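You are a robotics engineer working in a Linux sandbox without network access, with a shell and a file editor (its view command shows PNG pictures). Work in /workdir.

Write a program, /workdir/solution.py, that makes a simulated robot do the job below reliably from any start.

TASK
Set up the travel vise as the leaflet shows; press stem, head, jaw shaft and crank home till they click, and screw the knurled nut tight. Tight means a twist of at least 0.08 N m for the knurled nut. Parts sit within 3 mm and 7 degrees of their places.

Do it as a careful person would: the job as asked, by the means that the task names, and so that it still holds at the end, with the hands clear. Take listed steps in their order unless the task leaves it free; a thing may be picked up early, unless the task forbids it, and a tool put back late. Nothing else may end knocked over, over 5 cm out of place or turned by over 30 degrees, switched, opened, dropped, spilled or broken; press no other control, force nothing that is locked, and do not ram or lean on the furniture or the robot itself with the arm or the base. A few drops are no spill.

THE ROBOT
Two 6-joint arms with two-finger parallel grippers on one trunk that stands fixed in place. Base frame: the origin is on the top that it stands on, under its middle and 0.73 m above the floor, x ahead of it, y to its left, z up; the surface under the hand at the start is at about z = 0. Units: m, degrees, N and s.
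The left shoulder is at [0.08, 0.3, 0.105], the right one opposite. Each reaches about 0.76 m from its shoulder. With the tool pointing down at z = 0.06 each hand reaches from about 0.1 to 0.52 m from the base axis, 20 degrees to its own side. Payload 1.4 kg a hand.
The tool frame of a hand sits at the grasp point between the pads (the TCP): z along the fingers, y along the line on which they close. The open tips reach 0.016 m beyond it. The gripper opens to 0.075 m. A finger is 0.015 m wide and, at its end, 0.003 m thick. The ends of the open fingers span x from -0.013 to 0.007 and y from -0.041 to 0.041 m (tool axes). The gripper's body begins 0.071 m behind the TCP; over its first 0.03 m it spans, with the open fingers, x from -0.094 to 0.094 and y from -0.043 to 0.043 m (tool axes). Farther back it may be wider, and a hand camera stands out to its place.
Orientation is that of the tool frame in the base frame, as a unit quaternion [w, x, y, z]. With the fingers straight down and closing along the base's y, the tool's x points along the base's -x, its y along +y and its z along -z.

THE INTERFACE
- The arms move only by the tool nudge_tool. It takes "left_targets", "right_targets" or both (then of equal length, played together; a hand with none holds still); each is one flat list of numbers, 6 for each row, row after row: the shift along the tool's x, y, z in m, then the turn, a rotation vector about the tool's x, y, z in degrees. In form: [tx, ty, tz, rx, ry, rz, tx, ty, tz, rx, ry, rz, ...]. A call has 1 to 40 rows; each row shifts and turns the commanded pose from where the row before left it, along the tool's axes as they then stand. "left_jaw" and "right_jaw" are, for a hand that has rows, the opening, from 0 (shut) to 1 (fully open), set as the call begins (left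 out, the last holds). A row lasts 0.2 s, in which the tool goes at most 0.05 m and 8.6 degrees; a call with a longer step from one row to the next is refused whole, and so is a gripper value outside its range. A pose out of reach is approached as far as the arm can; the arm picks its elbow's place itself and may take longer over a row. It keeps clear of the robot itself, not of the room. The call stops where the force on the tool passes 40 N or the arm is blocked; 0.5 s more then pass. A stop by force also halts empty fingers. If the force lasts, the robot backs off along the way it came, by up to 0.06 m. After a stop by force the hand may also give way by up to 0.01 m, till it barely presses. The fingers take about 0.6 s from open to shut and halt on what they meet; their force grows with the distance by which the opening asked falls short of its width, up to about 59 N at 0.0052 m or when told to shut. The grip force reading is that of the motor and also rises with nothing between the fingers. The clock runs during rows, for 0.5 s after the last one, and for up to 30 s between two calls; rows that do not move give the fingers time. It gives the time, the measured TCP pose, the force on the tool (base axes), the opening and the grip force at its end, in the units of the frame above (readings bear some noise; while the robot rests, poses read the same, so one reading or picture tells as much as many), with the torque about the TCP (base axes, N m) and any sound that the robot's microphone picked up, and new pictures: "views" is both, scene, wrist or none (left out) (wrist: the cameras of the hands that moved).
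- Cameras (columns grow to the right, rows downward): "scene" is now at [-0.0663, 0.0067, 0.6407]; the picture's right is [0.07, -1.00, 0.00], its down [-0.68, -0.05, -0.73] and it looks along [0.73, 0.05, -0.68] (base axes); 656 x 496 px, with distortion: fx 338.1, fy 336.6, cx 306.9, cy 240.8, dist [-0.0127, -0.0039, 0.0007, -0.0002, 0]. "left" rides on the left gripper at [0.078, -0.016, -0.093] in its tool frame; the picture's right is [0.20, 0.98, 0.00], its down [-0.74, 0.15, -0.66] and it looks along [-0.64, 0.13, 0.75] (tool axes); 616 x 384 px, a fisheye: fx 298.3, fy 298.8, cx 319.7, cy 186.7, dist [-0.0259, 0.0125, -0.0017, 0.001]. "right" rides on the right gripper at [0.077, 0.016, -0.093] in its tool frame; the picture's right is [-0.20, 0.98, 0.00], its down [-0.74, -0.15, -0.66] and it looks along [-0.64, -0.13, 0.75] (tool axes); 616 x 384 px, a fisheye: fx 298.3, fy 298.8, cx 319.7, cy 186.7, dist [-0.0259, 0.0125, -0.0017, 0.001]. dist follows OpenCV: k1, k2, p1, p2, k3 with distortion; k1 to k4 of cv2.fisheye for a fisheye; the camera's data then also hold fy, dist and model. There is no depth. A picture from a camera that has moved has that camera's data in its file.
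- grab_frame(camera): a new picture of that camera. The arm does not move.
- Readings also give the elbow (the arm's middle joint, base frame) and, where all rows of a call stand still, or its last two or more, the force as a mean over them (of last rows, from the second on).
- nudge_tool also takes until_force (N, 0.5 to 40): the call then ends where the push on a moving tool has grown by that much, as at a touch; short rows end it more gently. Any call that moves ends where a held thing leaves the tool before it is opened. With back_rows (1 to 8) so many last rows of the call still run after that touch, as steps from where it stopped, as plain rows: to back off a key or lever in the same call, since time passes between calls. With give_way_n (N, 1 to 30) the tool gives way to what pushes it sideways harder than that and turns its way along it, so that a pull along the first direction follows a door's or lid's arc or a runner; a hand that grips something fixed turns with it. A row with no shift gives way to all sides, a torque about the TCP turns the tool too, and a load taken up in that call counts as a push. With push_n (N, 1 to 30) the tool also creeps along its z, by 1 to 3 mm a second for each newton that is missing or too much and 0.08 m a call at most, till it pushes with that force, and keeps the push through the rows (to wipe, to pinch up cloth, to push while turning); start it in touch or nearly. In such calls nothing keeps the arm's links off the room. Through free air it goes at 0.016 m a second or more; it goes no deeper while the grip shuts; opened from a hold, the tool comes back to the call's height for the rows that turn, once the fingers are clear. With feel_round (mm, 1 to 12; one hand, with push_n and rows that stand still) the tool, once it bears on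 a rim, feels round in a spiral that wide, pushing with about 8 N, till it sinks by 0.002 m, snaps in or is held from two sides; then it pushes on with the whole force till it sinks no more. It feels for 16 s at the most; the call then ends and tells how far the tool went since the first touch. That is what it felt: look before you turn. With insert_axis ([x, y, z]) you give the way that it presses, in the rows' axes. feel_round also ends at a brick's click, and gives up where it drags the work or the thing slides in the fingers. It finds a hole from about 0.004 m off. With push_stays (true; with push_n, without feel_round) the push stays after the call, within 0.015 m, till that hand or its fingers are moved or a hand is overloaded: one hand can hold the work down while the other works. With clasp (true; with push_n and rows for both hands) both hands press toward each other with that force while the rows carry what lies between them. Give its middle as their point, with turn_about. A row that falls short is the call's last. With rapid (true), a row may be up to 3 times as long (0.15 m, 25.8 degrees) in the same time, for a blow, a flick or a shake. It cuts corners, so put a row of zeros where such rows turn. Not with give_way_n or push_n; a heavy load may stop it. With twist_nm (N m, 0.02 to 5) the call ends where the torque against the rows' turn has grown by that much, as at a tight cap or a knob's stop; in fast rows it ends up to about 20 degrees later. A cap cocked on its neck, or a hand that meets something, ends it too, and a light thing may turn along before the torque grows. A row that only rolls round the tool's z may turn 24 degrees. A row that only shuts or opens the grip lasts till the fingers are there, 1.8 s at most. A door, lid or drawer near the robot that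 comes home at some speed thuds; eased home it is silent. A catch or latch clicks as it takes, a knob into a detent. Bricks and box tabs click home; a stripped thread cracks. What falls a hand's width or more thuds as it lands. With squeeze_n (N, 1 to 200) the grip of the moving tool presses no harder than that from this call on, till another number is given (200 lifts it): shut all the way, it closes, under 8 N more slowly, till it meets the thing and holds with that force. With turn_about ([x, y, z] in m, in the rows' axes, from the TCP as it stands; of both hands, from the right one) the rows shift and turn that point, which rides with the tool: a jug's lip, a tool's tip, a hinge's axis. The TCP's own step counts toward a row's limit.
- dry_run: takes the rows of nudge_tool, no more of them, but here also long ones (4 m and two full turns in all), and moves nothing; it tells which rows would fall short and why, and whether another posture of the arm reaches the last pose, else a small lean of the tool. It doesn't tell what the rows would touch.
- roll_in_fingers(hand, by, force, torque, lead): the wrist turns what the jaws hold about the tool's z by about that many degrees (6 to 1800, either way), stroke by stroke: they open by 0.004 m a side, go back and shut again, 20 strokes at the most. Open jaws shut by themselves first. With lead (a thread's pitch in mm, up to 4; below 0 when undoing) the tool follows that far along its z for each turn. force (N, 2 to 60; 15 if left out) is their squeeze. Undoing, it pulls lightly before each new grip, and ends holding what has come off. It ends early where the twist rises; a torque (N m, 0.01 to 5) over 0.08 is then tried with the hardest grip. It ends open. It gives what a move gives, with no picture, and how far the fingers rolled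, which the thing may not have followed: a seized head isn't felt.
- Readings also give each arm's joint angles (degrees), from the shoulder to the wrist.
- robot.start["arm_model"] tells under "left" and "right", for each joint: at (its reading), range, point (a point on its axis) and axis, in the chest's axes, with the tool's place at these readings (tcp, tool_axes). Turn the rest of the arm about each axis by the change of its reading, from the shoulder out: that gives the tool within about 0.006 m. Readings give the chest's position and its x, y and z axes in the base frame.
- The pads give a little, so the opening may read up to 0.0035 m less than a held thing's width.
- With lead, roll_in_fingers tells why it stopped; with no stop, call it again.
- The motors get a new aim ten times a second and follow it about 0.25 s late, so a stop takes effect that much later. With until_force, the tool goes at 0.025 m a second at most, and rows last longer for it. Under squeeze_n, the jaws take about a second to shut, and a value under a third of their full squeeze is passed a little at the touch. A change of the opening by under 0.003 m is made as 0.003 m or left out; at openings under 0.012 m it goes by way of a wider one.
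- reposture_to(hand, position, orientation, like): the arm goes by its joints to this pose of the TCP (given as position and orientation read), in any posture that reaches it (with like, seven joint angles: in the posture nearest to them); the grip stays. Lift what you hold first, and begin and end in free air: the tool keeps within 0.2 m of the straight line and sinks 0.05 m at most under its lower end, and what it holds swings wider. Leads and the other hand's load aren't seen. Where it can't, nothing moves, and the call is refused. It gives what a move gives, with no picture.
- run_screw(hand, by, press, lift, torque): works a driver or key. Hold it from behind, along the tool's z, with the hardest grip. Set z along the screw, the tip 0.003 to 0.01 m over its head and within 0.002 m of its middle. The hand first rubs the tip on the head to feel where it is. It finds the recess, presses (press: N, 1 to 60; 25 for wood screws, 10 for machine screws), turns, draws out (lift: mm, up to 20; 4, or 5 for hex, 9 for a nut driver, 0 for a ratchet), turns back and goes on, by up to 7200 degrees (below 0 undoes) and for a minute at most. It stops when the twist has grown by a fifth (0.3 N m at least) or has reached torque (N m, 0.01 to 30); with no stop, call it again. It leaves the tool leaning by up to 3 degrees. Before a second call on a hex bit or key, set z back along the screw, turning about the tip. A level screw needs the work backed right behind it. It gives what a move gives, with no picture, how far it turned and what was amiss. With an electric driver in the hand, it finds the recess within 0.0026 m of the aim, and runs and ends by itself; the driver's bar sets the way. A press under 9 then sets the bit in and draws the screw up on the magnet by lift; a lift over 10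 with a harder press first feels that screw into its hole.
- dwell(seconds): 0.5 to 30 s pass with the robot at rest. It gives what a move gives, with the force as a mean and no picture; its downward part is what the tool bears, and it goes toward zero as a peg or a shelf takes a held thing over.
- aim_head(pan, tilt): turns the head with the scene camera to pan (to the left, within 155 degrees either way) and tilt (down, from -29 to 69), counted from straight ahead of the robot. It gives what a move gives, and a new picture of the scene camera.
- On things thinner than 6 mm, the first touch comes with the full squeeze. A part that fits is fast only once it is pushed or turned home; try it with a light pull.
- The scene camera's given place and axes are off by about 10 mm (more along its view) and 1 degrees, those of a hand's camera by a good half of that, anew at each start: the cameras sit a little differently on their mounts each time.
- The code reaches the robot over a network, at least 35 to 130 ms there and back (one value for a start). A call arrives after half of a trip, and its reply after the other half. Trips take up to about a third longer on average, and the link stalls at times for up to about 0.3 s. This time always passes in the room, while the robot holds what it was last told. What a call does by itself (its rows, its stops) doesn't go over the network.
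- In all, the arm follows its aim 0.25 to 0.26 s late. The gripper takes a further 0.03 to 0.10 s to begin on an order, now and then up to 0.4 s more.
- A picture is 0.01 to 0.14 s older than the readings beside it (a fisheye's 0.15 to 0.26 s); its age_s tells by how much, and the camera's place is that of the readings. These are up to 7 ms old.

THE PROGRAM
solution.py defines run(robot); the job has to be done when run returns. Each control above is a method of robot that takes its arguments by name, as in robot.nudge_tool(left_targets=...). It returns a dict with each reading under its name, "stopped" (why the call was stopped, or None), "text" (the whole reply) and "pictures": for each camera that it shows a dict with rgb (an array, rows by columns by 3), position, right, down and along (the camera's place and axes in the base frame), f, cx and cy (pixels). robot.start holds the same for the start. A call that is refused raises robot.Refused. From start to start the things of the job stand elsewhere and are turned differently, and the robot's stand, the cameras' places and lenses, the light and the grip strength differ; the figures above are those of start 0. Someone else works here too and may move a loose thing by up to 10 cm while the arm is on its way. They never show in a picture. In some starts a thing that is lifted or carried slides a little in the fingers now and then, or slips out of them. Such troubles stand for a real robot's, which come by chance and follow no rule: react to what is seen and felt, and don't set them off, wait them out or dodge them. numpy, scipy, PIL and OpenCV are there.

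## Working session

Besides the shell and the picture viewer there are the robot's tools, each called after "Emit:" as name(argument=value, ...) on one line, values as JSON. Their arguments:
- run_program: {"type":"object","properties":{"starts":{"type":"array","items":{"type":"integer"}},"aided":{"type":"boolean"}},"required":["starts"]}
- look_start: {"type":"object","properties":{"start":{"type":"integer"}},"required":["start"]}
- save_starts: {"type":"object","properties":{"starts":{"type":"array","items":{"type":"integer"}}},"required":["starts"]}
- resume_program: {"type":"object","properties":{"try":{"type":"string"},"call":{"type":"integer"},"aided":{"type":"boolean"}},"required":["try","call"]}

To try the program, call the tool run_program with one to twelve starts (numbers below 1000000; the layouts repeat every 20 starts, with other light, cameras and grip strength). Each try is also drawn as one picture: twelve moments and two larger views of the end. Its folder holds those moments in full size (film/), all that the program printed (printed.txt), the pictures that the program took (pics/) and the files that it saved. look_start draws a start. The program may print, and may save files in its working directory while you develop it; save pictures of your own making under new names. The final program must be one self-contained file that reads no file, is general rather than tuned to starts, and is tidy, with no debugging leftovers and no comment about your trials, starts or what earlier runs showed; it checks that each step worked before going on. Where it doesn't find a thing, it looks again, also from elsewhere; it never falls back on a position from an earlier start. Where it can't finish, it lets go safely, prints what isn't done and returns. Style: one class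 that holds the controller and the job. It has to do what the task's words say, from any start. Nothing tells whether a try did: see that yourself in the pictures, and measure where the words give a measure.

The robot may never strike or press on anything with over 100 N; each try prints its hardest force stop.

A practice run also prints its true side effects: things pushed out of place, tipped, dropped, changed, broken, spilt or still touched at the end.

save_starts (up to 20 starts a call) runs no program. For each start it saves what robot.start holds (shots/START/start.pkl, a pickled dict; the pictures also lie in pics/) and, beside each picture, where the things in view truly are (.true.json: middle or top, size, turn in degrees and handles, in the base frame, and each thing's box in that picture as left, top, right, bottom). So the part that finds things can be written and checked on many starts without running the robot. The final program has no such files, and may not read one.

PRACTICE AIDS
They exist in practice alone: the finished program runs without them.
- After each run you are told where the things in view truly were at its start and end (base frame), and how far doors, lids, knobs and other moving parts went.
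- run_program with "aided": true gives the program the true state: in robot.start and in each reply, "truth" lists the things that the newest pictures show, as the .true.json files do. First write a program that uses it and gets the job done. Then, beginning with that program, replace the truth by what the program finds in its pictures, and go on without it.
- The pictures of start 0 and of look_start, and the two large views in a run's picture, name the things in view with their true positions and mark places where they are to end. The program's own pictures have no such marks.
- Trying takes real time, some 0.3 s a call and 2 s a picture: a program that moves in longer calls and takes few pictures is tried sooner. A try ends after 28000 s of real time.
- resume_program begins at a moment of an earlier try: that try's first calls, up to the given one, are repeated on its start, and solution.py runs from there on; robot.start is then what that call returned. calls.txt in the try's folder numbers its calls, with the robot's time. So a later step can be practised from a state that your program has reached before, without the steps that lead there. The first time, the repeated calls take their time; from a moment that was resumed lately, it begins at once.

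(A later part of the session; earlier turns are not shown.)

```bash
cd /workdir && cat src/a_geom.py src/b_models.py src/c_vision.py
```

```text
"""Sets up the travel vise as its leaflet shows.

Every part has a model of convex solids. The models are fitted to the edges and colours of the pictures, and
one Kalman filter holds the parts' poses together with the errors of the joints and of the cameras' mounts.
Grips and paths are planned against the same models. Lengths are in metres; the models are given in mm.
"""
import itertools
import re
from types import SimpleNamespace as Record

import cv2
import numpy as np
from scipy.spatial import ConvexHull, KDTree
from scipy.spatial.distance import cdist
from scipy.spatial.transform import Rotation

MM = 0.001
DEG = np.pi / 180
X, Y, Z = np.eye(3)


# ---------------------------------------------------------------- poses

def unit(v):
    return v / (np.linalg.norm(v, axis=-1, keepdims=True) + 1e-12)


def pose(rotation=np.eye(3), position=(0, 0, 0)):
    m = np.eye(4)
    m[:3, :3], m[:3, 3] = rotation, position
    return m


def shift(vector):
    return pose(position=vector)


def turn(axis, degrees):
    return pose(cv2.Rodrigues(np.asarray(axis, float) * degrees * DEG)[0])


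def inverse(m):
    return pose(m[:3, :3].T, -m[:3, :3].T @ m[:3, 3])


def carry(m, points):
    return points @ m[:3, :3].T + m[:3, 3]


def from_twist(twist):
    """The pose of a twist: a rotation vector, then a shift."""
    return pose(cv2.Rodrigues(np.array(twist[:3], float))[0], twist[3:])


def to_twist(m):
    return np.r_[Rotation.from_matrix(m[:3, :3]).as_rotvec(), m[:3, 3]]


def skew(v):
    return np.array([[0, -v[2], v[1]], [v[2], 0, -v[0]], [-v[1], v[0], 0.0]])


def adjoint(m):
    """Takes a small twist from the frame m into the frame in which m is given."""
    a = np.zeros((6, 6))
    a[:3, :3] = a[3:, 3:] = m[:3, :3]
    a[3:, :3] = skew(m[:3, 3]) @ m[:3, :3]
    return a


def spread(degrees, millimetres):
    """The covariance of a twist."""
    return np.diag(np.r_[np.ones(3) * degrees * DEG, np.ones(3) * millimetres * MM] ** 2)


def gap(a, b):
    """How far two poses are apart, in metres and degrees."""
    twist = to_twist(inverse(a) @ b)
    return np.linalg.norm(twist[3:]), np.linalg.norm(twist[:3]) / DEG


def heading(m):
    return np.arctan2(m[1, 0], m[0, 0]) / DEG


# ---------------------------------------------------------------- models

COLOURS = DARK, BRASS, RED, BLUE, STEEL, WHITE, BROWN = range(7)


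def solid(points, colour):
    """The convex hull of points (mm), with its faces and edges."""
    points = np.asarray(points, float) * MM
    hull = ConvexHull(points)
    normals = hull.equations[:, :3]
    edges = []
    for i, corners in enumerate(hull.simplices):
        for k, j in enumerate(hull.neighbors[i]):
            if j > i and normals[i] @ normals[j] < 0.9995:
                edges.append((*points[np.delete(corners, k)], normals[i], normals[j]))
    _, first = np.unique(np.round(hull.equations, 5) + 0.0, axis=0, return_index=True)
    corners = points[hull.vertices]
    middle = (corners.min(0) + corners.max(0)) / 2
    return Record(planes=hull.equations[first], corners=corners, edges=edges, colour=colour, middle=middle,
                  radius=np.linalg.norm(corners - middle, axis=1).max(),
                  triangles=points[hull.simplices], normals=normals)


def box(xs, ys, zs, colour):
    return solid(list(itertools.product(xs, ys, zs)), colour)


def ring(axis, at, radius, centre=(0, 0, 0), sides=28):
    """The corners (mm) of a circle about a coordinate axis; of a square, if it has four sides."""
    angles = (np.arange(sides) + 0.5) * 2 * np.pi / sides
    radius = radius * (np.sqrt(2) if sides == 4 else 1.003)
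    flat = np.c_[np.full(sides, at), radius * np.cos(angles), radius * np.sin(angles)]
    return np.roll(flat, int(np.argmax(axis)), axis=1) + centre


def turned(axis, profile, colour, centre=(0, 0, 0), sides=28):
    """A solid of revolution from (place along the axis, radius) pairs."""
    return solid(np.vstack([ring(axis, at, radius, centre, sides) for at, radius in profile]), colour)


def model(solids, holes=()):
    """Points along the edges and on the faces of a thing. A hole is its rim, its outward normal and its colour."""
    rows = []

    def add_edge(a, b, left, right, colour, kind):
        length = np.linalg.norm(b - a)
        count = int(np.ceil(length / np.clip(length / 14, 1.3 * MM, 6 * MM)))
        for t in (np.arange(count) + 0.5) / count:
            rows.append(np.r_[a + t * (b - a), (b - a) / length, left, right, length / count, colour, kind])

    for s in solids:
        for a, b, left, right in s.edges:
            add_edge(a, b, left, right, s.colour, left @ right < 0.8)
    for rim, normal, colour in holes:
        for a, b in zip(rim * MM, np.roll(rim, 1, axis=0) * MM):
            add_edge(a, b, normal, normal, colour, 2)
    edges = np.array(rows)
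    edges = edges[depth_in(solids, edges[:, :3]) < 0.1 * MM]
    triangles = np.vstack([s.triangles for s in solids])
    area = np.linalg.norm(np.cross(triangles[:, 1] - triangles[:, 0], triangles[:, 2] - triangles[:, 0]), axis=1)
    random = np.random.default_rng(0)
    chosen = np.searchsorted(np.cumsum(area), (np.arange(500) + 0.5) / 500 * area.sum())
    spots = np.einsum('nk,nkd->nd', random.dirichlet([1.5] * 3, len(chosen)), triangles[chosen])
    normals = np.vstack([s.normals for s in solids])[chosen]
    colours = np.concatenate([np.full(len(s.triangles), s.colour) for s in solids])[chosen]
    bare = depth_in(solids, spots + 0.3 * MM * normals) < 0
    for rim, normal, _ in holes:
        bare &= np.linalg.norm(spots - rim.mean(0) * MM, axis=1) > np.linalg.norm(rim[0] - rim.mean(0)) * MM
    corners = np.vstack([s.corners for s in solids])
    middle = (corners.min(0) + corners.max(0)) / 2
    return Record(solids=solids, points=edges[:, :3], tangents=edges[:, 3:6], left=edges[:, 6:9],
                  right=edges[:, 9:12], lengths=edges[:, 12], colours=edges[:, 13].astype(int),
                  kinds=edges[:, 14].astype(int), spots=spots[bare], spot_normals=normals[bare],
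                  spot_colours=colours[bare], corners=corners, middle=middle,
                  radius=np.linalg.norm(corners - middle, axis=1).max())


def depth_in(solids, points):
    """How deep points lie in the solids; negative outside."""
    return np.max([-(points @ s.planes[:, :3].T + s.planes[:, 3]).max(-1) for s in solids], axis=0)


def blocked(solids, eye, points, grow=-0.15 * MM):
    """Which of the lines from the eye to the points pass through a solid."""
    hit = np.zeros(len(points), bool)
    rays = points - eye
    lengths = np.linalg.norm(rays, axis=1)
    for s in solids:
        along = np.clip(rays @ (s.middle - eye) / lengths ** 2, 0, 1)
        near = np.nonzero(~hit & (np.linalg.norm(eye + along[:, None] * rays - s.middle, axis=1)
                                  < s.radius + abs(grow)))[0]
        if len(near):
            rate = rays[near] @ s.planes[:, :3].T + 1e-12
            t = (grow - s.planes[:, :3] @ eye - s.planes[:, 3]) / rate
            enter, leave = np.where(rate < 0, t, 0).max(1), np.where(rate > 0, t, 1).min(1)
            hit[near] = np.maximum(enter, 0) < np.minimum(leave, 1)
    return hit


def collar(colour):
    return turned(Z, [(0, 11), (13, 11)], colour, sides=4)


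def bar(start, end, colour):
    """The arm of a collar between two points (x, y)."""
    start, end = np.array(start, float), np.array(end, float)
    side = unit(end - start)[::-1] * [4, -4]
    return solid([(*(p + k * side), z) for p in (start, end) for k in (1, -1) for z in (0, 4)], colour)


def wire(start, end):
    return solid(np.vstack([ring(Z, p[2], 1.5, (p[0], p[1], 0), 6) for p in (start, end)]), STEEL)


def square_hole(at, normal, colour):
    return ring(Z, at, 5.3, sides=4), normal, colour


MODELS = {
    'pedestal': model([box((-30, 100), (-45, 45), (0, 8.5), DARK), turned(Z, [(8.5, 15.3), (32, 13)], DARK)],
                      [square_hole(32, Z, DARK)]),
    'stem': model([turned(Z, [(0, 3.8), (2, 5), (86, 5)], STEEL, sides=4),
                   turned(Z, [(86, 5), (94, 5)], RED, sides=4),
                   turned(Z, [(94, 5), (110, 5), (112, 3.8)], STEEL, sides=4)]),
    'sleeve': model([turned(Z, [(0, 10.1), (0.9, 11), (35.1, 11), (36, 10.1)], BRASS)],
                    [square_hole(36, Z, BRASS), square_hole(0, -Z, BRASS)]),
    'rest': model([collar(RED), bar((11, 0), (138, 0), RED), wire((135, 0, 4), (135, 0, 33.5)),
                   wire((135, 0, 33.5), (135, 11, 44)), wire((135, 0, 33.5), (135, -11, 44))],
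                  [square_hole(13, Z, RED), square_hole(0, -Z, RED)]),
    'screen': model([collar(BLUE), bar((8, 4.1), (95, 46.2), BLUE), box((62, 122), (44.5, 48.1), (0, 65.2), WHITE)],
                    [square_hole(13, Z, BLUE), square_hole(0, -Z, BLUE)]),
    'head': model([solid([(x, a * y, b * z) for x in (-19, 19) for y, z in ((11, 6.7), (6.7, 10.3))
                          for a in (1, -1) for b in (1, -1)], DARK),
                   box((-10.9, 10.9), (-10.9, 10.9), (-27.8, -10.3), DARK), turned(X, [(19, 9.7), (22, 9.7)], BRASS),
                   turned(Z, [(10.3, 2.5), (18.2, 2.5)], STEEL, sides=14)],
                  [(ring(X, -19, 5.1), -X, DARK), (ring(X, 22, 5.1), X, BRASS), square_hole(-27.8, -Z, DARK)]),
    'shaft': model([turned(X, [(-51.3, 3.8), (-48.5, 4.9), (0, 4.9)], STEEL), turned(X, [(0, 9), (6.8, 9)], STEEL),
                    turned(X, [(6.8, 7), (27.8, 7)], STEEL), turned(X, [(27.8, 9), (41.5, 9)], BRASS),
                    turned(X, [(41.5, 5.6), (54, 5), (69.7, 1.5)], DARK)]),
    'crank': model([turned(X, [(-13.8, 10), (0, 10)], BRASS), box((-5.8, 0), (-5, 5), (-37.8, -8), BRASS),
                    turned(X, [(-23.8, 6), (-5.8, 6)], BROWN, centre=(0, 0, -32))], [(ring(X, 0, 5), X, BRASS)]),
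    'nut': model([turned(Z, [(0, 9), (13.7, 9)], BRASS)], [(ring(Z, 0, 3), -Z, BRASS)]),
    'holder': model([box((-23, 23), (-16, 16), (-4, -2), WHITE), box((-11, 11), (-11, 11), (-2, 16), WHITE)]),
    'cradle': model([box((-45, 43.5), (-14, 14), (-24, -21), WHITE), box((-38, -32), (-8.3, 8.3), (-21, 0), WHITE),
                     box((32, 38), (-12.4, 12.4), (-21, 0), WHITE)]),
    'leaflet': model([solid([(x, y, z) for y in (-210, 210) for x, z in ((0, 1), (134, 265), (137, 263), (3, 0))],
                            WHITE)]),
}


def finger(side):
    """The finger on one side of the tool's y axis, with its pad at y = 0."""
    def section(z, far, inner, outer):
        return [(x, side * y, z) for x in (7.3, far) for y in (inner, outer)]
    knuckle, root = section(-9.6, -27.1, 0.9, 7.4), section(-45, -60.2, 3.4, 21.8)
    return [solid(section(16, -3.2, 0.1, 2.8) + section(11.2, -8.5, 0.1, 3.7) + knuckle, DARK),
            solid(knuckle + root, DARK), solid(root + section(-53, -76, 3.4, 25) + section(-61.2, -90, 3.4, 25), DARK)]


def open_fingers(opening):
    """A model of both fingers with only those edges that stand free against the room."""
    shape = model([solid((s.corners + side * Y * opening / 2) / MM, DARK) for side in (1, -1) for s in finger(side)[:2]])
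    shape.kinds[:] = 0
    shape.lengths[shape.points[:, 2] < -44.5 * MM] = 0
    return shape


def links(side):
    """The solids of an arm, for each frame of its chain."""
    return {0: [turned(Z, [(0, 48), (145, 55)], DARK, sides=8)],
            1: [box((-38, 38), (-40, 40), (0, 300), WHITE)],
            2: [box((-95, 40), (-55, 55), (-40, 80), DARK), box((-90, -30), (-32, 32), (80, 275), WHITE)],
            3: [box((-88, 30), (-36, 36), (-32, 32), DARK), box((-88, -35), (-32, 32), (32, 104), DARK)],
            6: [box((-94, 9), (-46, 46), (-88, -61), DARK),
                turned(Z, [(-196, 32), (-88, 32)], DARK, centre=(-44, 0, 0), sides=8),
                box((58, 96), (16 * side - 18, 16 * side + 18), (-118, -75), DARK),
                box((-15, 60), (16 * side - 16, 16 * side + 16), (-125, -103), DARK)]}


FINGERS = {side: finger(side) for side in (1, -1)}
LINKS = {'left': links(-1), 'right': links(1)}
MAST = [turned(Z, [(0, 54), (42, 54)], DARK, sides=12),
        solid(np.vstack([ring(Z, 60, 36, sides=8), ring(Z, 520, 30, (-100, 0, 0), 4)]), DARK)]
MOUNTS = [box((23, 97), (y - 101, y + 101), (0, 35), DARK) for y in (300, -300)]


# ---------------------------------------------------------------- pictures

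ORIENTATIONS = 8
BLURS = (1.0, 2.2, 4.5, 9.0)


def view_of(picture):
    """A picture with its lens, the camera's pose as it is read, and its edges."""
    rgb = picture['rgb'].astype(np.float32)
    axes = Rotation.from_matrix(np.array([picture['right'], picture['down'], picture['along']]).T).as_matrix()
    plain = cv2.morphologyEx(cv2.GaussianBlur(rgb, (0, 0), 0.7), cv2.MORPH_OPEN, np.ones((3, 3), np.uint8))
    return Record(rgb=rgb, read=pose(axes, picture['position']), focal=np.array([picture['f'], picture['fy']]),
                  centre=np.array([picture['cx'], picture['cy']]), dist=np.array(picture['dist']),
                  fisheye=picture['model'] == 'fisheye', size=np.array(rgb.shape[1::-1]), maps={},
                  slopes=[cv2.Sobel(plain, -1, dx, 1 - dx, scale=0.125) for dx in (1, 0)],
                  light=cv2.GaussianBlur(plain.mean(2), (0, 0), 2) + 40)


def project(view, points):
    """The pixels of points in the camera's frame."""
    k = view.dist
    radial = np.hypot(points[..., 0], points[..., 1]) + 1e-12
    if view.fisheye:
        angle = np.arctan2(radial, points[..., 2])
        flat = points[..., :2] * (angle * np.polyval([k[3], k[2], k[1], k[0], 1], angle ** 2) / radial)[..., None]
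    else:
        flat = points[..., :2] / np.maximum(points[..., 2:], radial[..., None] / 2)
        square = (flat ** 2).sum(-1, keepdims=True)
        lean = k[3:1:-1]
        flat = flat * (np.polyval([k[4], k[1], k[0], 1], square) + 2 * (flat @ lean)[..., None]) + square * lean
    return flat * view.focal + view.centre


def rays_of(view, pixels):
    """The directions, in the camera's frame, in which pixels look."""
    def direction(flat):
        radial = np.linalg.norm(flat, axis=-1, keepdims=True) + 1e-9
        angle = radial if view.fisheye else np.arctan(radial)
        return np.concatenate([flat / radial * np.sin(angle), np.cos(angle)], axis=-1)
    flat = (pixels - view.centre) / view.focal
    for _ in range(4):
        flat = flat + (pixels - project(view, direction(flat))) / view.focal
    return direction(flat)


def in_picture(view, points):
    pixels = project(view, points)
    return ((pixels > 4) & (pixels < view.size - 5)).all(-1) & (unit(points)[..., 2] > 0.55)


def sample(image, pixels):
    grid = pixels.astype(np.float32).reshape(len(pixels), -1, 2)
    values = cv2.remap(image, grid, None, cv2.INTER_LINEAR, borderMode=cv2.BORDER_REPLICATE)
    return values.reshape(pixels.shape[:-1] + image.shape[2:])


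def ramp(values, zero, one):
    return np.clip((values - zero) / (one - zero), 0, 1)


def colour_maps(view):
    """For each colour of the models, how well each pixel fits it."""
    smooth = np.log(cv2.GaussianBlur(view.rgb, (0, 0), 0.8) + 6)
    red, blue = smooth[..., 0] - smooth[..., 1], smooth[..., 2] - smooth[..., 1]
    level = smooth.mean(2)
    level = level - np.percentile(level[::4, ::4], 70)
    grey = ramp(np.hypot(red, blue), 0.38, 0.22)
    return np.array([grey * ramp(level, -0.2, -0.45),
                     ramp(-blue - red, 0.12, 0.28) * ramp(red, -0.15, -0.05) * ramp(red + 0.4 * blue, 0.35, 0.2),
                     ramp(red + 0.7 * blue, 0.25, 0.45),
                     ramp(blue - red, 0.45, 0.7) * ramp(blue, 0.15, 0.3),
                     grey * ramp(level, -0.9, -0.4),
                     grey * ramp(level, -0.4, -0.1),
                     ramp(red, 0.15, 0.25) * ramp(red, 0.8, 0.6)])


def edge_evidence(across, along, light):
    """How much the slopes across and along a line speak for an edge there, from 0 to 1."""
    strength = np.maximum(across - along, 0) / light ** 2
    return strength / (strength + 0.04 ** 2)


def maps_of(view, level):
    """Edge evidence by orientation, and the colour maps, both widened for a search at this level."""
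    if level not in view.maps:
        if level == 0:
            gx, gy = view.slopes
            xx, xy, yy = ((a * b).sum(2) for a, b in ((gx, gx), (gx, gy), (gy, gy)))
            edges = []
            for angle in np.arange(ORIENTATIONS) * np.pi / ORIENTATIONS:
                c, s = np.float32(np.cos(angle)), np.float32(np.sin(angle))
                across = c * c * xx + 2 * c * s * xy + s * s * yy
                edges.append(edge_evidence(across, 2 * (xx + yy - across), view.light))
            view.maps[0] = np.concatenate([edges, colour_maps(view)]).astype(np.float32)
        else:
            size = 2 * int(BLURS[level] * 0.5) + 1
            view.maps[level] = np.array([
                cv2.GaussianBlur(cv2.dilate(m, np.ones((size, size), np.uint8)) if i < ORIENTATIONS else m,
                                 (0, 0), BLURS[level] * 0.5) for i, m in enumerate(maps_of(view, 0))])
    return view.maps[level]


def pixel_motion(view, place, points):
    """The pixels of a thing's points, and how they move with a twist of the thing."""
    seen = carry(place, points)
    pixels = project(view, seen)
    by_shift = np.stack([(project(view, seen + 1e-5 * place[:3, i]) - pixels) / 1e-5 for i in range(3)], -1)
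    return pixels, np.concatenate([np.cross(points[:, None], by_shift), by_shift], -1)


def screen_of(solids, place, margin):
    """Solids at a place in the camera's frame, as something that hides what lies behind it."""
    middles = carry(place, np.array([s.middle for s in solids]))
    sines = (np.array([s.radius for s in solids]) + margin) / np.linalg.norm(middles, axis=1)
    return Record(solids=solids, back=inverse(place), margin=margin, toward=unit(middles),
                  cosines=np.where(sines < 1, np.sqrt(np.abs(1 - sines ** 2)), -1))


def hidden(points, others):
    """Which points in the camera's frame lie behind one of the screens."""
    hit, rays = np.zeros(len(points), bool), unit(points)
    for other in others:
        ahead = (rays @ other.toward.T > other.cosines).any(0)
        if ahead.any():
            hit |= blocked(itertools.compress(other.solids, ahead), other.back[:3, 3], carry(other.back, points),
                           other.margin)
    return hit


def outline(view, shape, place, others=()):
    """The edges and face spots of a thing that the camera sees, and their share of all that face it."""
    eye = inverse(place)[:3, 3]

    toward = unit(eye - shape.points)
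    left, right = (toward * shape.left).sum(1), (toward * shape.right).sum(1)
    rim = left * right <= 0
    index = np.nonzero(rim | ((shape.kinds > 0) & (np.minimum(left, right) > 0.15)))[0]
    facing = (unit(eye - shape.spots) * shape.spot_normals).sum(1)
    spots = np.nonzero(facing > 0.2)[0]
    both = np.vstack([shape.points[index], shape.spots[spots]])
    bare = ~blocked(shape.solids, eye, both)
    visible = bare & in_picture(view, carry(place, both)) & ~hidden(carry(place, both), others)
    index, spots = index[visible[:len(index)]], spots[visible[len(index):]]
    points = shape.points[index]
    pixels, motion = pixel_motion(view, place, points)
    tangents = np.einsum('nij,nj->ni', motion[:, :, 3:], shape.tangents[index])
    lengths = np.linalg.norm(tangents, axis=1) * shape.lengths[index]
    normals = unit(tangents[:, ::-1] * [1, -1])
    outward = unit(np.cross(toward[index], shape.tangents[index]))
    outward *= np.sign((outward * (shape.left + shape.right)[index]).sum(1, keepdims=True) + 1e-9)
    normals *= np.sign(np.einsum('ni,nij,nj->n', normals, motion[:, :, 3:], outward))[:, None]
    beside = points + outward * np.linalg.norm(eye - points, axis=1, keepdims=True) * 2 / view.focal[0]
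    outer = rim[index] & ~blocked(shape.solids, eye, eye + 3 * (beside - eye), 0)
    return Record(points=points, pixels=pixels, motion=motion, normals=normals, lengths=lengths, outer=outer,
                  weights=lengths * np.where(outer | (shape.kinds[index] == 2), 1, 0.35), index=index,
                  colours=shape.colours[index], spots=shape.spots[spots], spot_colours=shape.spot_colours[spots],
                  spot_weights=facing[spots], share=visible.sum() / max(bare.sum(), 1))


def probes(view, seen, place, count):
    """Where to read the maps to score a fit: pixels, their motion, the maps' numbers and weights."""
    def spaced(weights, number):
        return np.searchsorted(np.cumsum(weights), (np.arange(number) + 0.5) / number * weights.sum())
    e = spaced(seen.weights, count)
    angle = np.arctan2(seen.normals[e, 1], seen.normals[e, 0])
    groups = [(seen.pixels[e], seen.motion[e], np.rint(angle / np.pi * ORIENTATIONS).astype(int) % ORIENTATIONS, 0.6)]
    if len(seen.spots):
        shares = np.bincount(seen.spot_colours, seen.spot_weights)[seen.spot_colours]
        s = spaced(seen.spot_weights / np.sqrt(shares), count // 2)
        groups.append((*pixel_motion(view, place, seen.spots[s]), ORIENTATIONS + seen.spot_colours[s], 0.4))
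    distinct = seen.lengths * (seen.outer & (seen.colours < STEEL))
    if distinct.any():
        o = spaced(distinct, count // 2)
        groups.append((seen.pixels[o] + 3.5 * seen.normals[o], seen.motion[o], ORIENTATIONS + seen.colours[o], -0.2))
    pixels, motion, layers = (np.concatenate([g[i] for g in groups]) for i in range(3))
    return pixels, motion, layers, np.concatenate([np.full(len(g[0]), g[3] / len(g[0])) for g in groups])


def scores(view, level, probe, twists):
    pixels, motion, layers, weights = probe
    moved = (twists @ motion.reshape(-1, 6).T).astype(np.float32) + (pixels.ravel() + 0.5).astype(np.float32)
    u, v = (np.clip(moved[:, i::2].astype(np.int32), 0, view.size[i] - 1) for i in range(2))
    return maps_of(view, level).ravel()[(layers * view.size[1] + v) * view.size[0] + u] @ weights


def search(view, shape, place, covariance, others=(), particles=1200):
    """The best scoring twist within the covariance, by a swarm that narrows from coarse to fine."""
    seen = outline(view, shape, place, others)
    if seen.lengths.sum() < 15:
        return np.zeros(6), -1.0
    probe = probes(view, seen, place, 100)
    random = np.random.default_rng(0)
    root = np.linalg.cholesky(covariance)
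    effect = probe[1].reshape(-1, 6) @ root
    gains, axes = np.linalg.eigh(effect.T @ effect / len(effect))
    first = min(np.searchsorted(BLURS, np.sqrt(gains[-1]) / 3), len(BLURS) - 1)
    swarm = random.normal(size=(2 * particles, 6)) * 1.2
    swarm[0] = 0
    for level in [first] + [k for k in range(first, -1, -1) for _ in range(2)]:
        value = scores(view, level, probe, swarm @ root.T) - 0.004 * (swarm ** 2).sum(1)
        best = swarm[np.argsort(-value)[:particles // 20]]
        steps = random.normal(size=(particles, 6)) / np.sqrt(3 + np.abs(gains) / (0.6 * BLURS[level]) ** 2) @ axes.T
        swarm = np.vstack([best, best[random.integers(len(best), size=particles)] + steps])
    return root @ best[0], value.max()


def refine(view, shape, prior, covariance, twist, others=()):
    """Fits the edges to a fraction of a pixel. Gives the pose, its information matrix and its score."""
    stiffness = np.zeros((7, 7))
    stiffness[:6, :6], stiffness[6, 6] = np.linalg.inv(covariance), 1 / 0.3 ** 2
    place, swell = prior @ from_twist(twist), 0.0
    for reach in (3.5, 2.5, 2.0, 1.5):
        seen = outline(view, shape, place, others)
        if seen.lengths.sum() < 15:
            return None
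        offsets = np.arange(-reach - 0.5, reach + 0.6, 0.5)
        line = seen.pixels[:, None] + offsets[:, None] * seen.normals[:, None]
        gx, gy = (sample(g, line) for g in view.slopes)
        across = ((gx * seen.normals[:, :1, None] + gy * seen.normals[:, 1:, None]) ** 2).sum(2)
        along = (gx ** 2 + gy ** 2).sum(2) - across
        slope = np.sqrt(across)
        peaks = (slope[:, 1:-1] >= slope[:, :-2]) & (slope[:, 1:-1] > slope[:, 2:])
        peak = 1 + np.argmax(peaks * slope[:, 1:-1] * np.exp(-(offsets[1:-1] / reach) ** 2), axis=1)
        n = np.arange(len(peak))
        before, top, after = (slope[n, peak + i] for i in (-1, 0, 1))
        found = offsets[peak] + np.clip(0.25 * (after - before) / np.maximum(2 * top - before - after, 1e-6), -0.5, 0.5)
        trust = peaks.any(1) * edge_evidence(across[n, peak], 2 * along[n, peak], sample(view.light, seen.pixels))
        rows = np.c_[np.einsum('ni,nij->nj', seen.normals, seen.motion), seen.outer]
        weights = trust * seen.weights / max(6, seen.weights.sum() / 50) / 0.35 ** 2
        state = np.r_[to_twist(inverse(prior) @ place), 0]
        step = np.r_[np.zeros(6), swell]
        for _ in range(4):
            robust = weights / (1 + ((found - rows @ step) / (0.35 * reach)) ** 2) ** 2
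            information = rows.T @ (rows * robust[:, None])
            step = np.linalg.solve(information + stiffness, rows.T @ (robust * found) - stiffness @ state)
        pull = rows.T @ (robust * (found - rows @ step))
        place, swell = place @ from_twist(step[:6]), step[6]
    share = information[:6, 6] / (information[6, 6] + stiffness[6, 6])
    misses = found - rows @ step
    matched = trust * np.exp(-(misses / 1.2) ** 2)
    colour = scores(view, 0, probes(view, seen, place, 160), step[None, :6])[0]
    return Record(place=place, information=information[:6, :6] - np.outer(share, information[6, :6]), pull=pull[:6],
                  edges=matched @ seen.weights / seen.weights.sum(), score=colour, length=seen.weights.sum(),
                  holes=matched @ (seen.weights * (shape.kinds[seen.index] == 2)) / seen.weights.sum(), seen=seen)


def match(view, shape, prior, covariance, others=(), particles=600):
    """Searches and refines; a weak fit that lies far from the prior is searched once more from there."""
    fit = refine(view, shape, prior, covariance, search(view, shape, prior, covariance, others, particles)[0], others)
    if 0.4 < quality(fit) < 0.78 and np.greater(gap(prior, fit.place), (2 * MM, 2)).any():
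        twist = search(view, shape, fit.place, covariance / 3, others, particles)[0]
        twist = to_twist(inverse(prior) @ fit.place @ from_twist(twist))
        fit = max(fit, refine(view, shape, prior, covariance, twist, others), key=quality)
    return fit


def quality(fit):
    return -1.0 if fit is None else (fit.edges + fit.score) / 2
```

```bash
cd /workdir && cat src/d_arm.py src/e_find.py src/f_grips.py
```

```text
# ---------------------------------------------------------------- arms

HANDS = ('left', 'right')
JOINTS = [0, 1, 3, 4, 5, 6]
SHOULDER, UPPER_ARM, FOREARM, WRIST = np.array([(20, 0, 105.1), (0, 0, 264), (-60, 0, 245), (0, 0, 73.9)]) * MM
TIP = np.array([44.1, 0, 166.4]) * MM
STIFFNESS = np.array([80, 80, 80, 10, 10, 10.0])


def rotations(axis, angles):
    k = skew(axis)
    angles = np.asarray(angles)[..., None, None]
    return np.eye(3) + np.sin(angles) * k + (1 - np.cos(angles)) * (k @ k)


def chain(base, q):
    """The frames of the six joints and of the tool. The angles may be stacked."""
    frames = np.zeros(q.shape[:-1] + (7, 4, 4))
    rotation, position = np.eye(3), base
    links = zip((0 * X, SHOULDER, UPPER_ARM, FOREARM, WRIST, 0 * X), (Z, Y, Y, Y, X, Z))
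    for i, (link, axis) in enumerate(links):
        position = position + rotation @ link
        rotation = rotation @ rotations(axis, q[..., i] - (i == 4) * np.pi / 2)
        frames[..., i, :3, :3], frames[..., i, :3, 3] = rotation, position
    frames[..., 6, :3, :3], frames[..., 6, :3, 3] = rotation, position + rotation @ TIP
    frames[..., 3, 3] = 1
    return frames


def tool_at(base, q):
    return chain(base, q)[..., 6, :, :]


def angles_for(base, tool):
    """The joint angles that bring the tool to a pose; the elbow is straight where that is too far away."""
    wrist = tool[..., :3, 3] - tool[..., :3, :3] @ TIP - base
    swing = np.arctan2(wrist[..., 1], wrist[..., 0])
    r = rotations(Z, -swing) @ tool[..., :3, :3]
    pitch = np.arctan2(r[..., 0, 2], r[..., 2, 2]) % (2 * np.pi)
    out = np.hypot(wrist[..., 0], wrist[..., 1]) - SHOULDER[0] - WRIST[2] * np.sin(pitch)
    up = wrist[..., 2] - SHOULDER[2] - WRIST[2] * np.cos(pitch)
    a, b = UPPER_ARM[2], np.linalg.norm(FOREARM)
    bend = np.arccos(np.clip((out ** 2 + up ** 2 - a * a - b * b) / (2 * a * b), -1, 1))
    shoulder = np.arctan2(out, up) - np.arctan2(b * np.sin(bend), a + b * np.cos(bend))
    elbow = bend - np.arctan2(FOREARM[0], FOREARM[2])
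    return np.stack([swing, shoulder, elbow, pitch - shoulder - elbow, np.arccos(np.clip(r[..., 1, 2], -1, 1)),
                     np.arctan2(r[..., 1, 0], r[..., 1, 1])], -1)


def jacobian(base, q):
    """The twist of the tool in the base frame for each joint."""
    frames = chain(base, q)[:6]
    axes = np.array([frame[:3, :3] @ axis for frame, axis in zip(frames, (Z, Y, Y, Y, X, Z))])
    return np.c_[axes, np.cross(frames[:, :3, 3], axes)].T


def other_hand(hand):
    return HANDS[hand == 'left']


# ---------------------------------------------------------------- finding things

REGION = np.array([[0.07, -0.62], [0.68, 0.52]])
LOOKOUTS = np.array([*itertools.product((0.2, 0.36, 0.52), (0, -0.18, 0.18, -0.36, 0.34), [0]),
                     (0.07, 0.15, 0), (0.07, -0.15, 0)])
TUMBLED = 8
SPHERE = [turn(Z, 137.5 * k)[:3, :3] @ turn(Y, np.arccos((k - 19.5) / 20) / DEG)[:3, 2] for k in range(40)]


def resting(name, up):
    """A thing's model, and its pose when it rests on the table with this direction up."""
    rotation = Rotation.align_vectors([Z], [unit(np.array(up, float))])[0].as_matrix()
    return Record(shape=MODELS[name], pose=pose(rotation, -Z * (MODELS[name].corners @ rotation[2]).min()), stand=None)


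def standing(name, stand, slid=False):
    """The same for a thing in its stand. If it has slid there, the stand is left out of the model."""
    shape = MODELS[name] if slid else model(MODELS[name].solids + MODELS[stand].solids)
    return Record(shape=shape, pose=resting(stand, Z).pose, stand=stand)


def looks(colour, anchor, area, period, stances, knocked=()):
    """How a thing shows: a colour, a point (mm) that has it, the least area (mm2) of it there, the turn after which
    it looks the same, the ways in which it is laid out, and the ways in which it may lie after a fall."""
    return Record(colour=colour, anchor=np.array(anchor) * MM, area=area, period=period, stances=stances,
                  knocked=list(knocked))


LOOKS = {
    'pedestal': looks(DARK, (35, 0, 8), 900, 360, [resting('pedestal', Z)]),
    'screen': looks(BLUE, (0, 0, 9), 100, 360, [resting('screen', Z)],
                    [resting('screen', up) for up in ((0.45, -0.89, 0), (-0.45, 0.89, 0), (0, 0.69, -0.73), -Y)]),
    'rest': looks(RED, (0, 0, 9), 100, 360, [resting('rest', Z)],
                  [resting('rest', up) for up in ((-0.05, 0.98, 0.19), (-0.05, -0.98, 0.19), (0.21, 0, -0.98))]),
    'shaft': looks(BRASS, (35, 0, 0), 40, 360, [standing('shaft', 'cradle')],
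                   [resting('shaft', Z), standing('shaft', 'cradle', slid=True)]),
    'stem': looks(RED, (0, 0, 90), 10, 360, [standing('stem', 'holder')], [resting('stem', X)]),
    'head': looks(DARK, (0, 0, -5), 200, 360, [resting('head', up) for up in (Y, -Y, Z)],
                  [resting('head', up) for up in (X, -X, (-0.85, 0, 0.52), (0.91, 0, 0.42))]),
    'crank': looks(BRASS, (-7, 0, 0), 50, 360, [resting('crank', up) for up in ((0, 1, 0.125), (0, -1, 0.125), -X)],
                   [resting('crank', (0.96, 0, -0.27))]),
    'sleeve': looks(BRASS, (0, 0, 18), 100, 90, [resting('sleeve', Z)], [resting('sleeve', X)]),
    'nut': looks(BRASS, (0, 0, 7), 40, 1, [resting('nut', Z)], [resting('nut', X), resting('nut', -Z)]),
}


def table_spread(world, anchor, degrees, millimetres, lean):
    """The covariance of a thing that may turn about a point and slide on the table."""
    to_own = adjoint(shift(anchor) @ pose(world[:3, :3].T))
    return to_own @ spread([lean, lean, degrees], [millimetres, millimetres, lean]) @ to_own.T


def detect(view, camera, look, stances, others, wanted, tries, lean):
    """Looks for a thing wherever its colour shows, at the places on the table that are wanted. Gives the fits,
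    best first; their worth is raised where holes show, and lowered where the colour reaches beyond the thing."""
    mask = maps_of(view, 0)[ORIENTATIONS + look.colour] > 0.3
    every = mask.sum() // 15000 + 1
    patches = cv2.connectedComponents(mask.astype(np.uint8))[1][mask][::every]
    rays = rays_of(view, np.argwhere(mask)[::every, ::-1].astype(float))
    keep = np.nonzero(in_picture(view, rays) & (rays @ camera[2, :3] < -0.2))[0]
    height = max(carry(stance.pose, look.anchor)[2] for stance in stances)
    keep = keep[~hidden(rays[keep] * ((height - camera[2, 3]) / (rays[keep] @ camera[2, :3]))[:, None], others)]
    rays, patches = rays[keep], patches[keep]
    back, guesses = inverse(camera), []
    step, places, tips = 15, 80, np.outer((-5, 0, 5), Z * DEG)
    if lean >= TUMBLED:
        step, places, tips = 30, 12, np.random.default_rng(0).uniform(-17, 17, (80, 3)) * DEG
    for stance in stances:
        anchor = carry(stance.pose, look.anchor)
        points = carry(camera, rays * ((anchor[2] - camera[2, 3]) / (rays @ camera[2, :3]))[:, None])
        points = points[wanted(points[:, :2])]
        cells, member = np.unique(np.floor(points[:, :2] / max(0.04, 0.12 * camera[2, 3])), axis=0, return_inverse=True)
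        period = look.period if abs(stance.pose[2, 2]) > 0.9 else 360
        for cell in range(len(cells)):
            spots = points[member.ravel() == cell]
            middle = spots.mean(0)
            distance = np.linalg.norm(middle - camera[:3, 3])
            if len(spots) * every * (distance / view.focal[0]) ** 2 < look.area * MM ** 2:
                continue
            moves = np.array([np.r_[tip, spot - middle] for tip in tips for spot in spots[::len(spots) // places + 1]])
            for yaw in range(0, period, step):
                world = shift(middle) @ turn(Z, yaw) @ shift(-anchor) @ stance.pose
                seen = outline(view, stance.shape, back @ world)
                if seen.share > 0.5 and seen.lengths.sum() > 15:
                    twists = moves @ adjoint(inverse(world) @ shift(middle)).T
                    value = scores(view, 1 if distance > 0.3 else 2, probes(view, seen, back @ world, 50), twists)
                    guesses.append((value.max(), stance, world @ from_twist(twists[value.argmax()])))
    fits, taken = [], []
    for _, stance, world in sorted(guesses, key=lambda guess: -guess[0]):
        near = [other for other in taken if gap(other @ shift(look.anchor), world @ shift(look.anchor))[0] < 0.02]
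        if len(near) > tries / 2 or any(gap(other, world)[1] < 20 for other in near):
            continue
        taken.append(world)
        covariance = table_spread(world, look.anchor, 7, max(lean, 4), lean)
        twist, _ = search(view, stance.shape, back @ world, covariance, others, particles=400)
        fit = refine(view, stance.shape, back @ world, covariance, twist, others)
        if fit is not None and fit.seen.share > 0.5:
            inside = hidden(2 * rays, [screen_of(stance.shape.solids, fit.place, 1.5 * fit.place[2, 3] / view.focal[0])])
            touched = np.isin(patches, patches[inside])
            fit.stance = stance
            shadowy = view.fisheye and look.colour == DARK
            beyond = 1 - inside.sum() / max(touched.sum(), 1)
            fit.worth = quality(fit) + 0.25 * fit.holes - (0.1 if shadowy else 0.3) * beyond
            fits.append(fit)
        if len(taken) == tries:
            break
    return sorted(fits, key=lambda fit: -fit.worth)


def find_leaflets(view, camera, others):
    """The poses of the boards that stand behind the parts."""
    back, shape, fits = inverse(camera), MODELS['leaflet'], []
    for x, y in itertools.product((0.47, 0.55, 0.63), np.arange(-0.4, 0.7, 0.07)):
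        covariance = spread([0.7, 0.7, 2], [30, 25, 4])
        twist, value = search(view, shape, back @ shift([x, y, 0]), covariance, others, particles=300)
        if value > 0.5:
            fit = refine(view, shape, back @ shift([x, y, 0]), covariance, twist, others)
            if quality(fit) > 0.6 and fit.seen.share > 0.4:
                fits.append(fit)
    found = []
    for fit in sorted(fits, key=lambda fit: -quality(fit)):
        if all(gap(fit.place, other.place)[0] > 0.42 for other in found):
            found.append(fit)
    return found


def find_clutter(view, camera, others):
    """Obstacles for whatever else stands out from the table: a prism over each patch, as high as it can be."""
    step = 2.5 * MM
    grid = np.stack(np.meshgrid(*(np.arange(a, b, step) for a, b in REGION.T), [0], indexing='ij'), -1)[:, :, 0]
    points = carry(inverse(camera), grid)
    top = sample(cv2.GaussianBlur(view.rgb, (0, 0), 0.8), project(view, points))
    covered = hidden(points.reshape(-1, 3), others).reshape(top.shape[:2]) | ~in_picture(view, points)
    bare = cv2.dilate(covered.astype(np.uint8), np.ones((5, 5), np.uint8)) == 0
    usual = cv2.medianBlur(top.astype(np.uint8), 41)[::12, ::12][bare[::12, ::12]]
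    tones, surfaces = (np.log(colours + 15.0) @ (np.eye(3) - 0.2) for colours in (top, usual))
    odd = bare & (KDTree(surfaces).query(tones)[0] > 0.17)
    count, patches = cv2.connectedComponents(cv2.morphologyEx(odd.astype(np.uint8), cv2.MORPH_OPEN, np.ones((3, 3))))
    found = []
    for patch in (grid[patches == k] for k in range(1, count)):
        away = np.linalg.norm(patch[:, :2] - camera[:2, 3], axis=1)
        height = min(np.ptp(away) * camera[2, 3] / away.max(), 0.045)
        if 12 < len(patch) < 3000:
            found.append(([solid(np.vstack([patch, patch + height * Z]) / MM, DARK)], np.eye(4), 2 * MM))
    return found


# ---------------------------------------------------------------- grips and fits

PAD = np.array([0, 0, 9]) * MM
WIDEST = 0.075
LEANS = {'crank': 40, 'nut': 30, 'rest': 20, 'screen': 20, 'sleeve': 20, 'head': 10}
STEEPEST = {'stem': 35, 'sleeve': 48, 'nut': 23}
HANDLES = {'pedestal': [(0, 0, 20)], 'rest': [(0, 0, 7), (45, 0, 2), (100, 0, 2)],
           'screen': [(0, 0, 7), (45, 22, 2), (92, 46, 50)], 'shaft': [(17, 0, 0), (-25, 0, 0), (48, 0, 0)],
           'stem': [(0, 0, 56), (0, 0, 20), (0, 0, 92)]}
WEIGHTS = {'pedestal': 7.5, 'stem': 0.8, 'sleeve': 0.8, 'shaft': 0.8}


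def balls(solids, slacks):
    """Balls (centre, radius) that cover the solids and stand out from each by its slack (mm) at most."""
    found = []
    for s, slack in zip(solids, np.broadcast_to(slacks, len(solids)) * MM):
        low, high = s.corners.min(0), s.corners.max(0)
        step = max(slack, (np.prod(high - low) / 2500) ** (1 / 3))
        grid = np.array(list(itertools.product(*(np.linspace(a, b, int((b - a) / step) + 3) for a, b in zip(low, high)))))
        points = np.vstack([grid[depth_in([s], grid) > -1e-6], s.corners])
        radii = depth_in([s], points) + slack
        covers = cdist(points, points) <= radii[:, None]
        bare = np.ones(len(points), bool)
        while bare.any():
            best = np.argmax(covers[:, bare].sum(1))
            found.append(np.r_[points[best], radii[best]])
            bare &= ~covers[best]
    return np.array(found)


FINGER_BALLS = balls(FINGERS[1], [2, 5, 8])
LINK_BALLS = {hand: {k: balls(solids, 9 if k == 6 else 16) for k, solids in LINKS[hand].items()} for hand in LINKS}
HULLS = {name: MODELS[name].corners[ConvexHull(MODELS[name].corners).vertices] for name in LOOKS}
LOAD_BALLS = {name: balls(MODELS[name].solids, 7 if name == 'pedestal' else 3) for name in LOOKS}


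def hand_balls(hand, opening):
    finger_balls = FINGER_BALLS + [0, opening / 2, 0, 0]
    return np.vstack([LINK_BALLS[hand][6], finger_balls, finger_balls * [1, -1, 1, 1]])


def distance_to(solids, place, spheres, reach=0.06):
    """The least distance between solids and each of a stack of sets of balls, up to a reach."""
    centres, radii = carry(inverse(place), spheres[..., :3]), spheres[..., 3]
    least = np.full(radii.shape, reach)
    for s in solids:
        outside = np.maximum(s.corners.min(0) - centres, centres - s.corners.max(0))
        near = outside.max(-1) < radii + reach
        apart = np.maximum(np.linalg.norm(np.maximum(outside[near], 0), axis=1) - 1e-9, -depth_in([s], centres[near]))
        least[near] = np.minimum(least[near], apart - radii[near])
    return least.min(-1)


def grips(name, *pinches):
    """The tool's poses in a part's frame for pinches: a point, the directions across, the width, a cost, and how far
    the pads stay short of the point (all in mm)."""
    found = []
    face = np.array([(x, 0, z) for z in np.arange(-10, 16.5, 2) for x in np.linspace(7, max(0.88 * z - 18.4, -28), 9)])
    face[:, 0] = np.minimum(face[:, 0], 7) * MM
    face[:, 2] *= MM
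    for point, directions, width, cost, shallow in pinches:
        for across, sign, angle in itertools.product(directions, (1, -1), range(0, 360, 10)):
            start = Rotation.align_vectors([sign * across, Z if abs(across[2]) < 0.9 else X], [Y, Z], [1e3, 1])[0]
            tool = pose(start.as_matrix(), np.array(point) * MM) @ turn(Y, angle) @ shift(-PAD - shallow * MM * Z)
            pads = carry(tool, np.vstack([face + k * Y * width * MM / 2 for k in (1, -1)]))
            found.append((tool, width * MM, cost, depth_in(MODELS[name].solids, pads).max() < 0.6 * MM))
    poses, widths, costs, fitting = map(np.array, zip(*found))
    return Record(poses=poses[fitting], widths=widths[fitting], costs=costs[fitting])


def loose_grips(name, world):
    """Pinches from all sides on a part as it lies. They need not fit its faces, and one finger may come to it first."""
    shape, found = MODELS[name], []
    handles = np.array(HANDLES.get(name, [shape.middle / MM])) * MM
    for k, yaw, lean, tilt in itertools.product(range(len(handles)), range(0, 360, 15), range(110, 251, 10), (0, -12, 12)):
        point = carry(world, handles[k])
        tool = shift(point) @ turn(Z, yaw + heading(world)) @ turn(Y, lean) @ turn(X, tilt) @ shift(-PAD)
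        points = carry(inverse(tool) @ world, shape.points)
        across = points[(np.abs(points[:, 0] + 0.01) < 0.022) & (points[:, 2] < 0.02), 1]
        for aside in (0, -0.01, 0.01) if len(across) else ():
            width, grip = np.ptp(across) + 2 * abs(aside), tool @ shift(((across.min() + across.max()) / 2 + aside) * Y)
            tips = np.array(list(itertools.product((-0.004, 0.007), (-width / 2 - 0.008, width / 2 + 0.008), [0.016])))
            grip[2, 3] += max(min(3 * MM, 0.6 * point[2]) - carry(grip, tips)[:, 2].min(), 0)
            if width < WIDEST - 0.012 and carry(grip, tips)[:, 2].reshape(2, 2).min(0).max() < 1.6 * point[2]:
                found.append((inverse(world) @ grip, width, abs(tilt) / 8 + width / 0.02 + (k > 0), handles[k]))
    poses, widths, costs, handles = map(np.array, zip(*found or [(np.eye(4), 0, np.inf, 0 * X)]))
    return Record(poses=poses, widths=widths, costs=costs, handles=handles)


def overturned(name, ups):
    """By how many degrees a part with these of its directions up is turned from the ways in which it is laid out."""
    usual = np.array([stance.pose[2, :3] for stance in LOOKS[name].stances])
    return np.arccos(np.clip(ups @ usual.T, -1, 1)).min(-1) / DEG


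def steep(name, poses):
    """Whether grips come from above enough to press a part home or to turn it."""
    return poses[..., 2, 2] < -np.cos(STEEPEST[name] * DEG)


def around(axis, first, angles):
    return [turn(axis, angle)[:3, :3] @ first for angle in angles]


LEVEL = around(Z, X, range(0, 180, 15))
GRIPS = {
    'pedestal': grips('pedestal', ((0, 0, 19), (X,), 30, 0, 0), ((0, 0, 19), around(Z, X, (-10, 10)), 30, 0.5, 0)),
    'stem': grips('stem', ((0, 0, 68), (X, Y), 10, 0, 0), ((0, 0, 98), (X, Y), 10, 0.5, 0),
                  *(((k, 0, z), (Y,), 10, 1.5, 0) for k in (5, 6.5) for z in (68, 98))),
    'sleeve': grips('sleeve', ((0, 0, 22), LEVEL, 22, 0, 0), ((2, 0, 22), (Y,), 22, 1, 0)),
    'rest': grips('rest', ((0, 0, 10.5), (Y,), 22, 0, 0), ((0, 0, 14), (X,), 22, 2, 0)),
    'screen': grips('screen', ((0, 0, 10.5), (Y,), 22, 0, 0), ((0, 0, 14), (X,), 22, 2, 0),
                    ((85, 46.3, 52), (Y,), 3.6, 2, 0)),
    'head': grips('head', ((0, 0, -1), (Y,), 22, 0, 1.5), ((1.5, 0, 0), (X,), 41, 0.5, 1.5)),
    'shaft': grips('shaft', *(((17, 0, 0) + 3.5 * up, (np.cross(up, X),), 14, 0, 0)
                              for up in around(X, Z, range(-30, 31, 15))), ((34.6, 0, 0), (Y,), 18, 0.5, 0)),
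    'crank': grips('crank', ((-8, 0, 0), (Y,), 20, 0, 2.5), ((-6.9, 0, 0), (X,), 13.8, 1, 2.5),
                   *(((-6.5, 1.3 * k, -13.9), (unit(Z - 0.125 * k * Y),), 47.8, 1, 2.5) for k in (1, -1))),
    'nut': grips('nut', ((0, 0, 11), LEVEL, 18, 0, 0), ((3, 0, 7), (Y,), 18, 2, 0), ((0, 0, 1.5), (Y,), 18, 2, 0),
                 ((0, 0, 12.5), (Y,), 18, 2, 0)),
}


def fit_on(parent, seat, way, travel, mouth, clicks=False, turns=1):
    """Where (mm) a part sits on another, the way and the travel by which it gets there, the point of it that meets
    the other first, whether it clicks, and in how many turns about its way it may sit."""
    return Record(parent=parent, seats=[shift(np.array(seat) * MM) @ turn(way, k * 360 / turns) for k in range(turns)],
                  way=way, travel=travel * MM, mouth=np.array(mouth) * MM, clicks=clicks)


FITS = {
    'stem': fit_on('pedestal', (0, 0, 10), -Z, 22, (0, 0, 0), True, 4),
    'sleeve': fit_on('pedestal', (0, 0, 32), -Z, 90, (0, 0, 0), False, 4),
    'rest': fit_on('pedestal', (0, 0, 68.5), -Z, 53.5, (0, 0, 0)),
    'screen': fit_on('pedestal', (0, 0, 82), -Z, 40, (0, 0, 0)),
    'head': fit_on('pedestal', (0, 0, 134), -Z, 15.8, (0, 0, -27.8), True),
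    'shaft': fit_on('head', (22, 0, 0), -X, 51.3, (-51.3, 0, 0), True, 24),
    'crank': fit_on('head', (-21, 0, 0), X, 8.3, (0, 0, 0), True),
    'nut': fit_on('head', (0, 0, 10.3), -Z, 7.9, (0, 0, 0), False, 12),
}
BRACING = {'shaft': Record(hand='left', part='head', width=22, lean=15),
           'crank': Record(hand='right', part='shaft', width=18, lean=55)}
STROKE, SHORTEST_STROKE, TIGHT = 140, 60, 0.08
```

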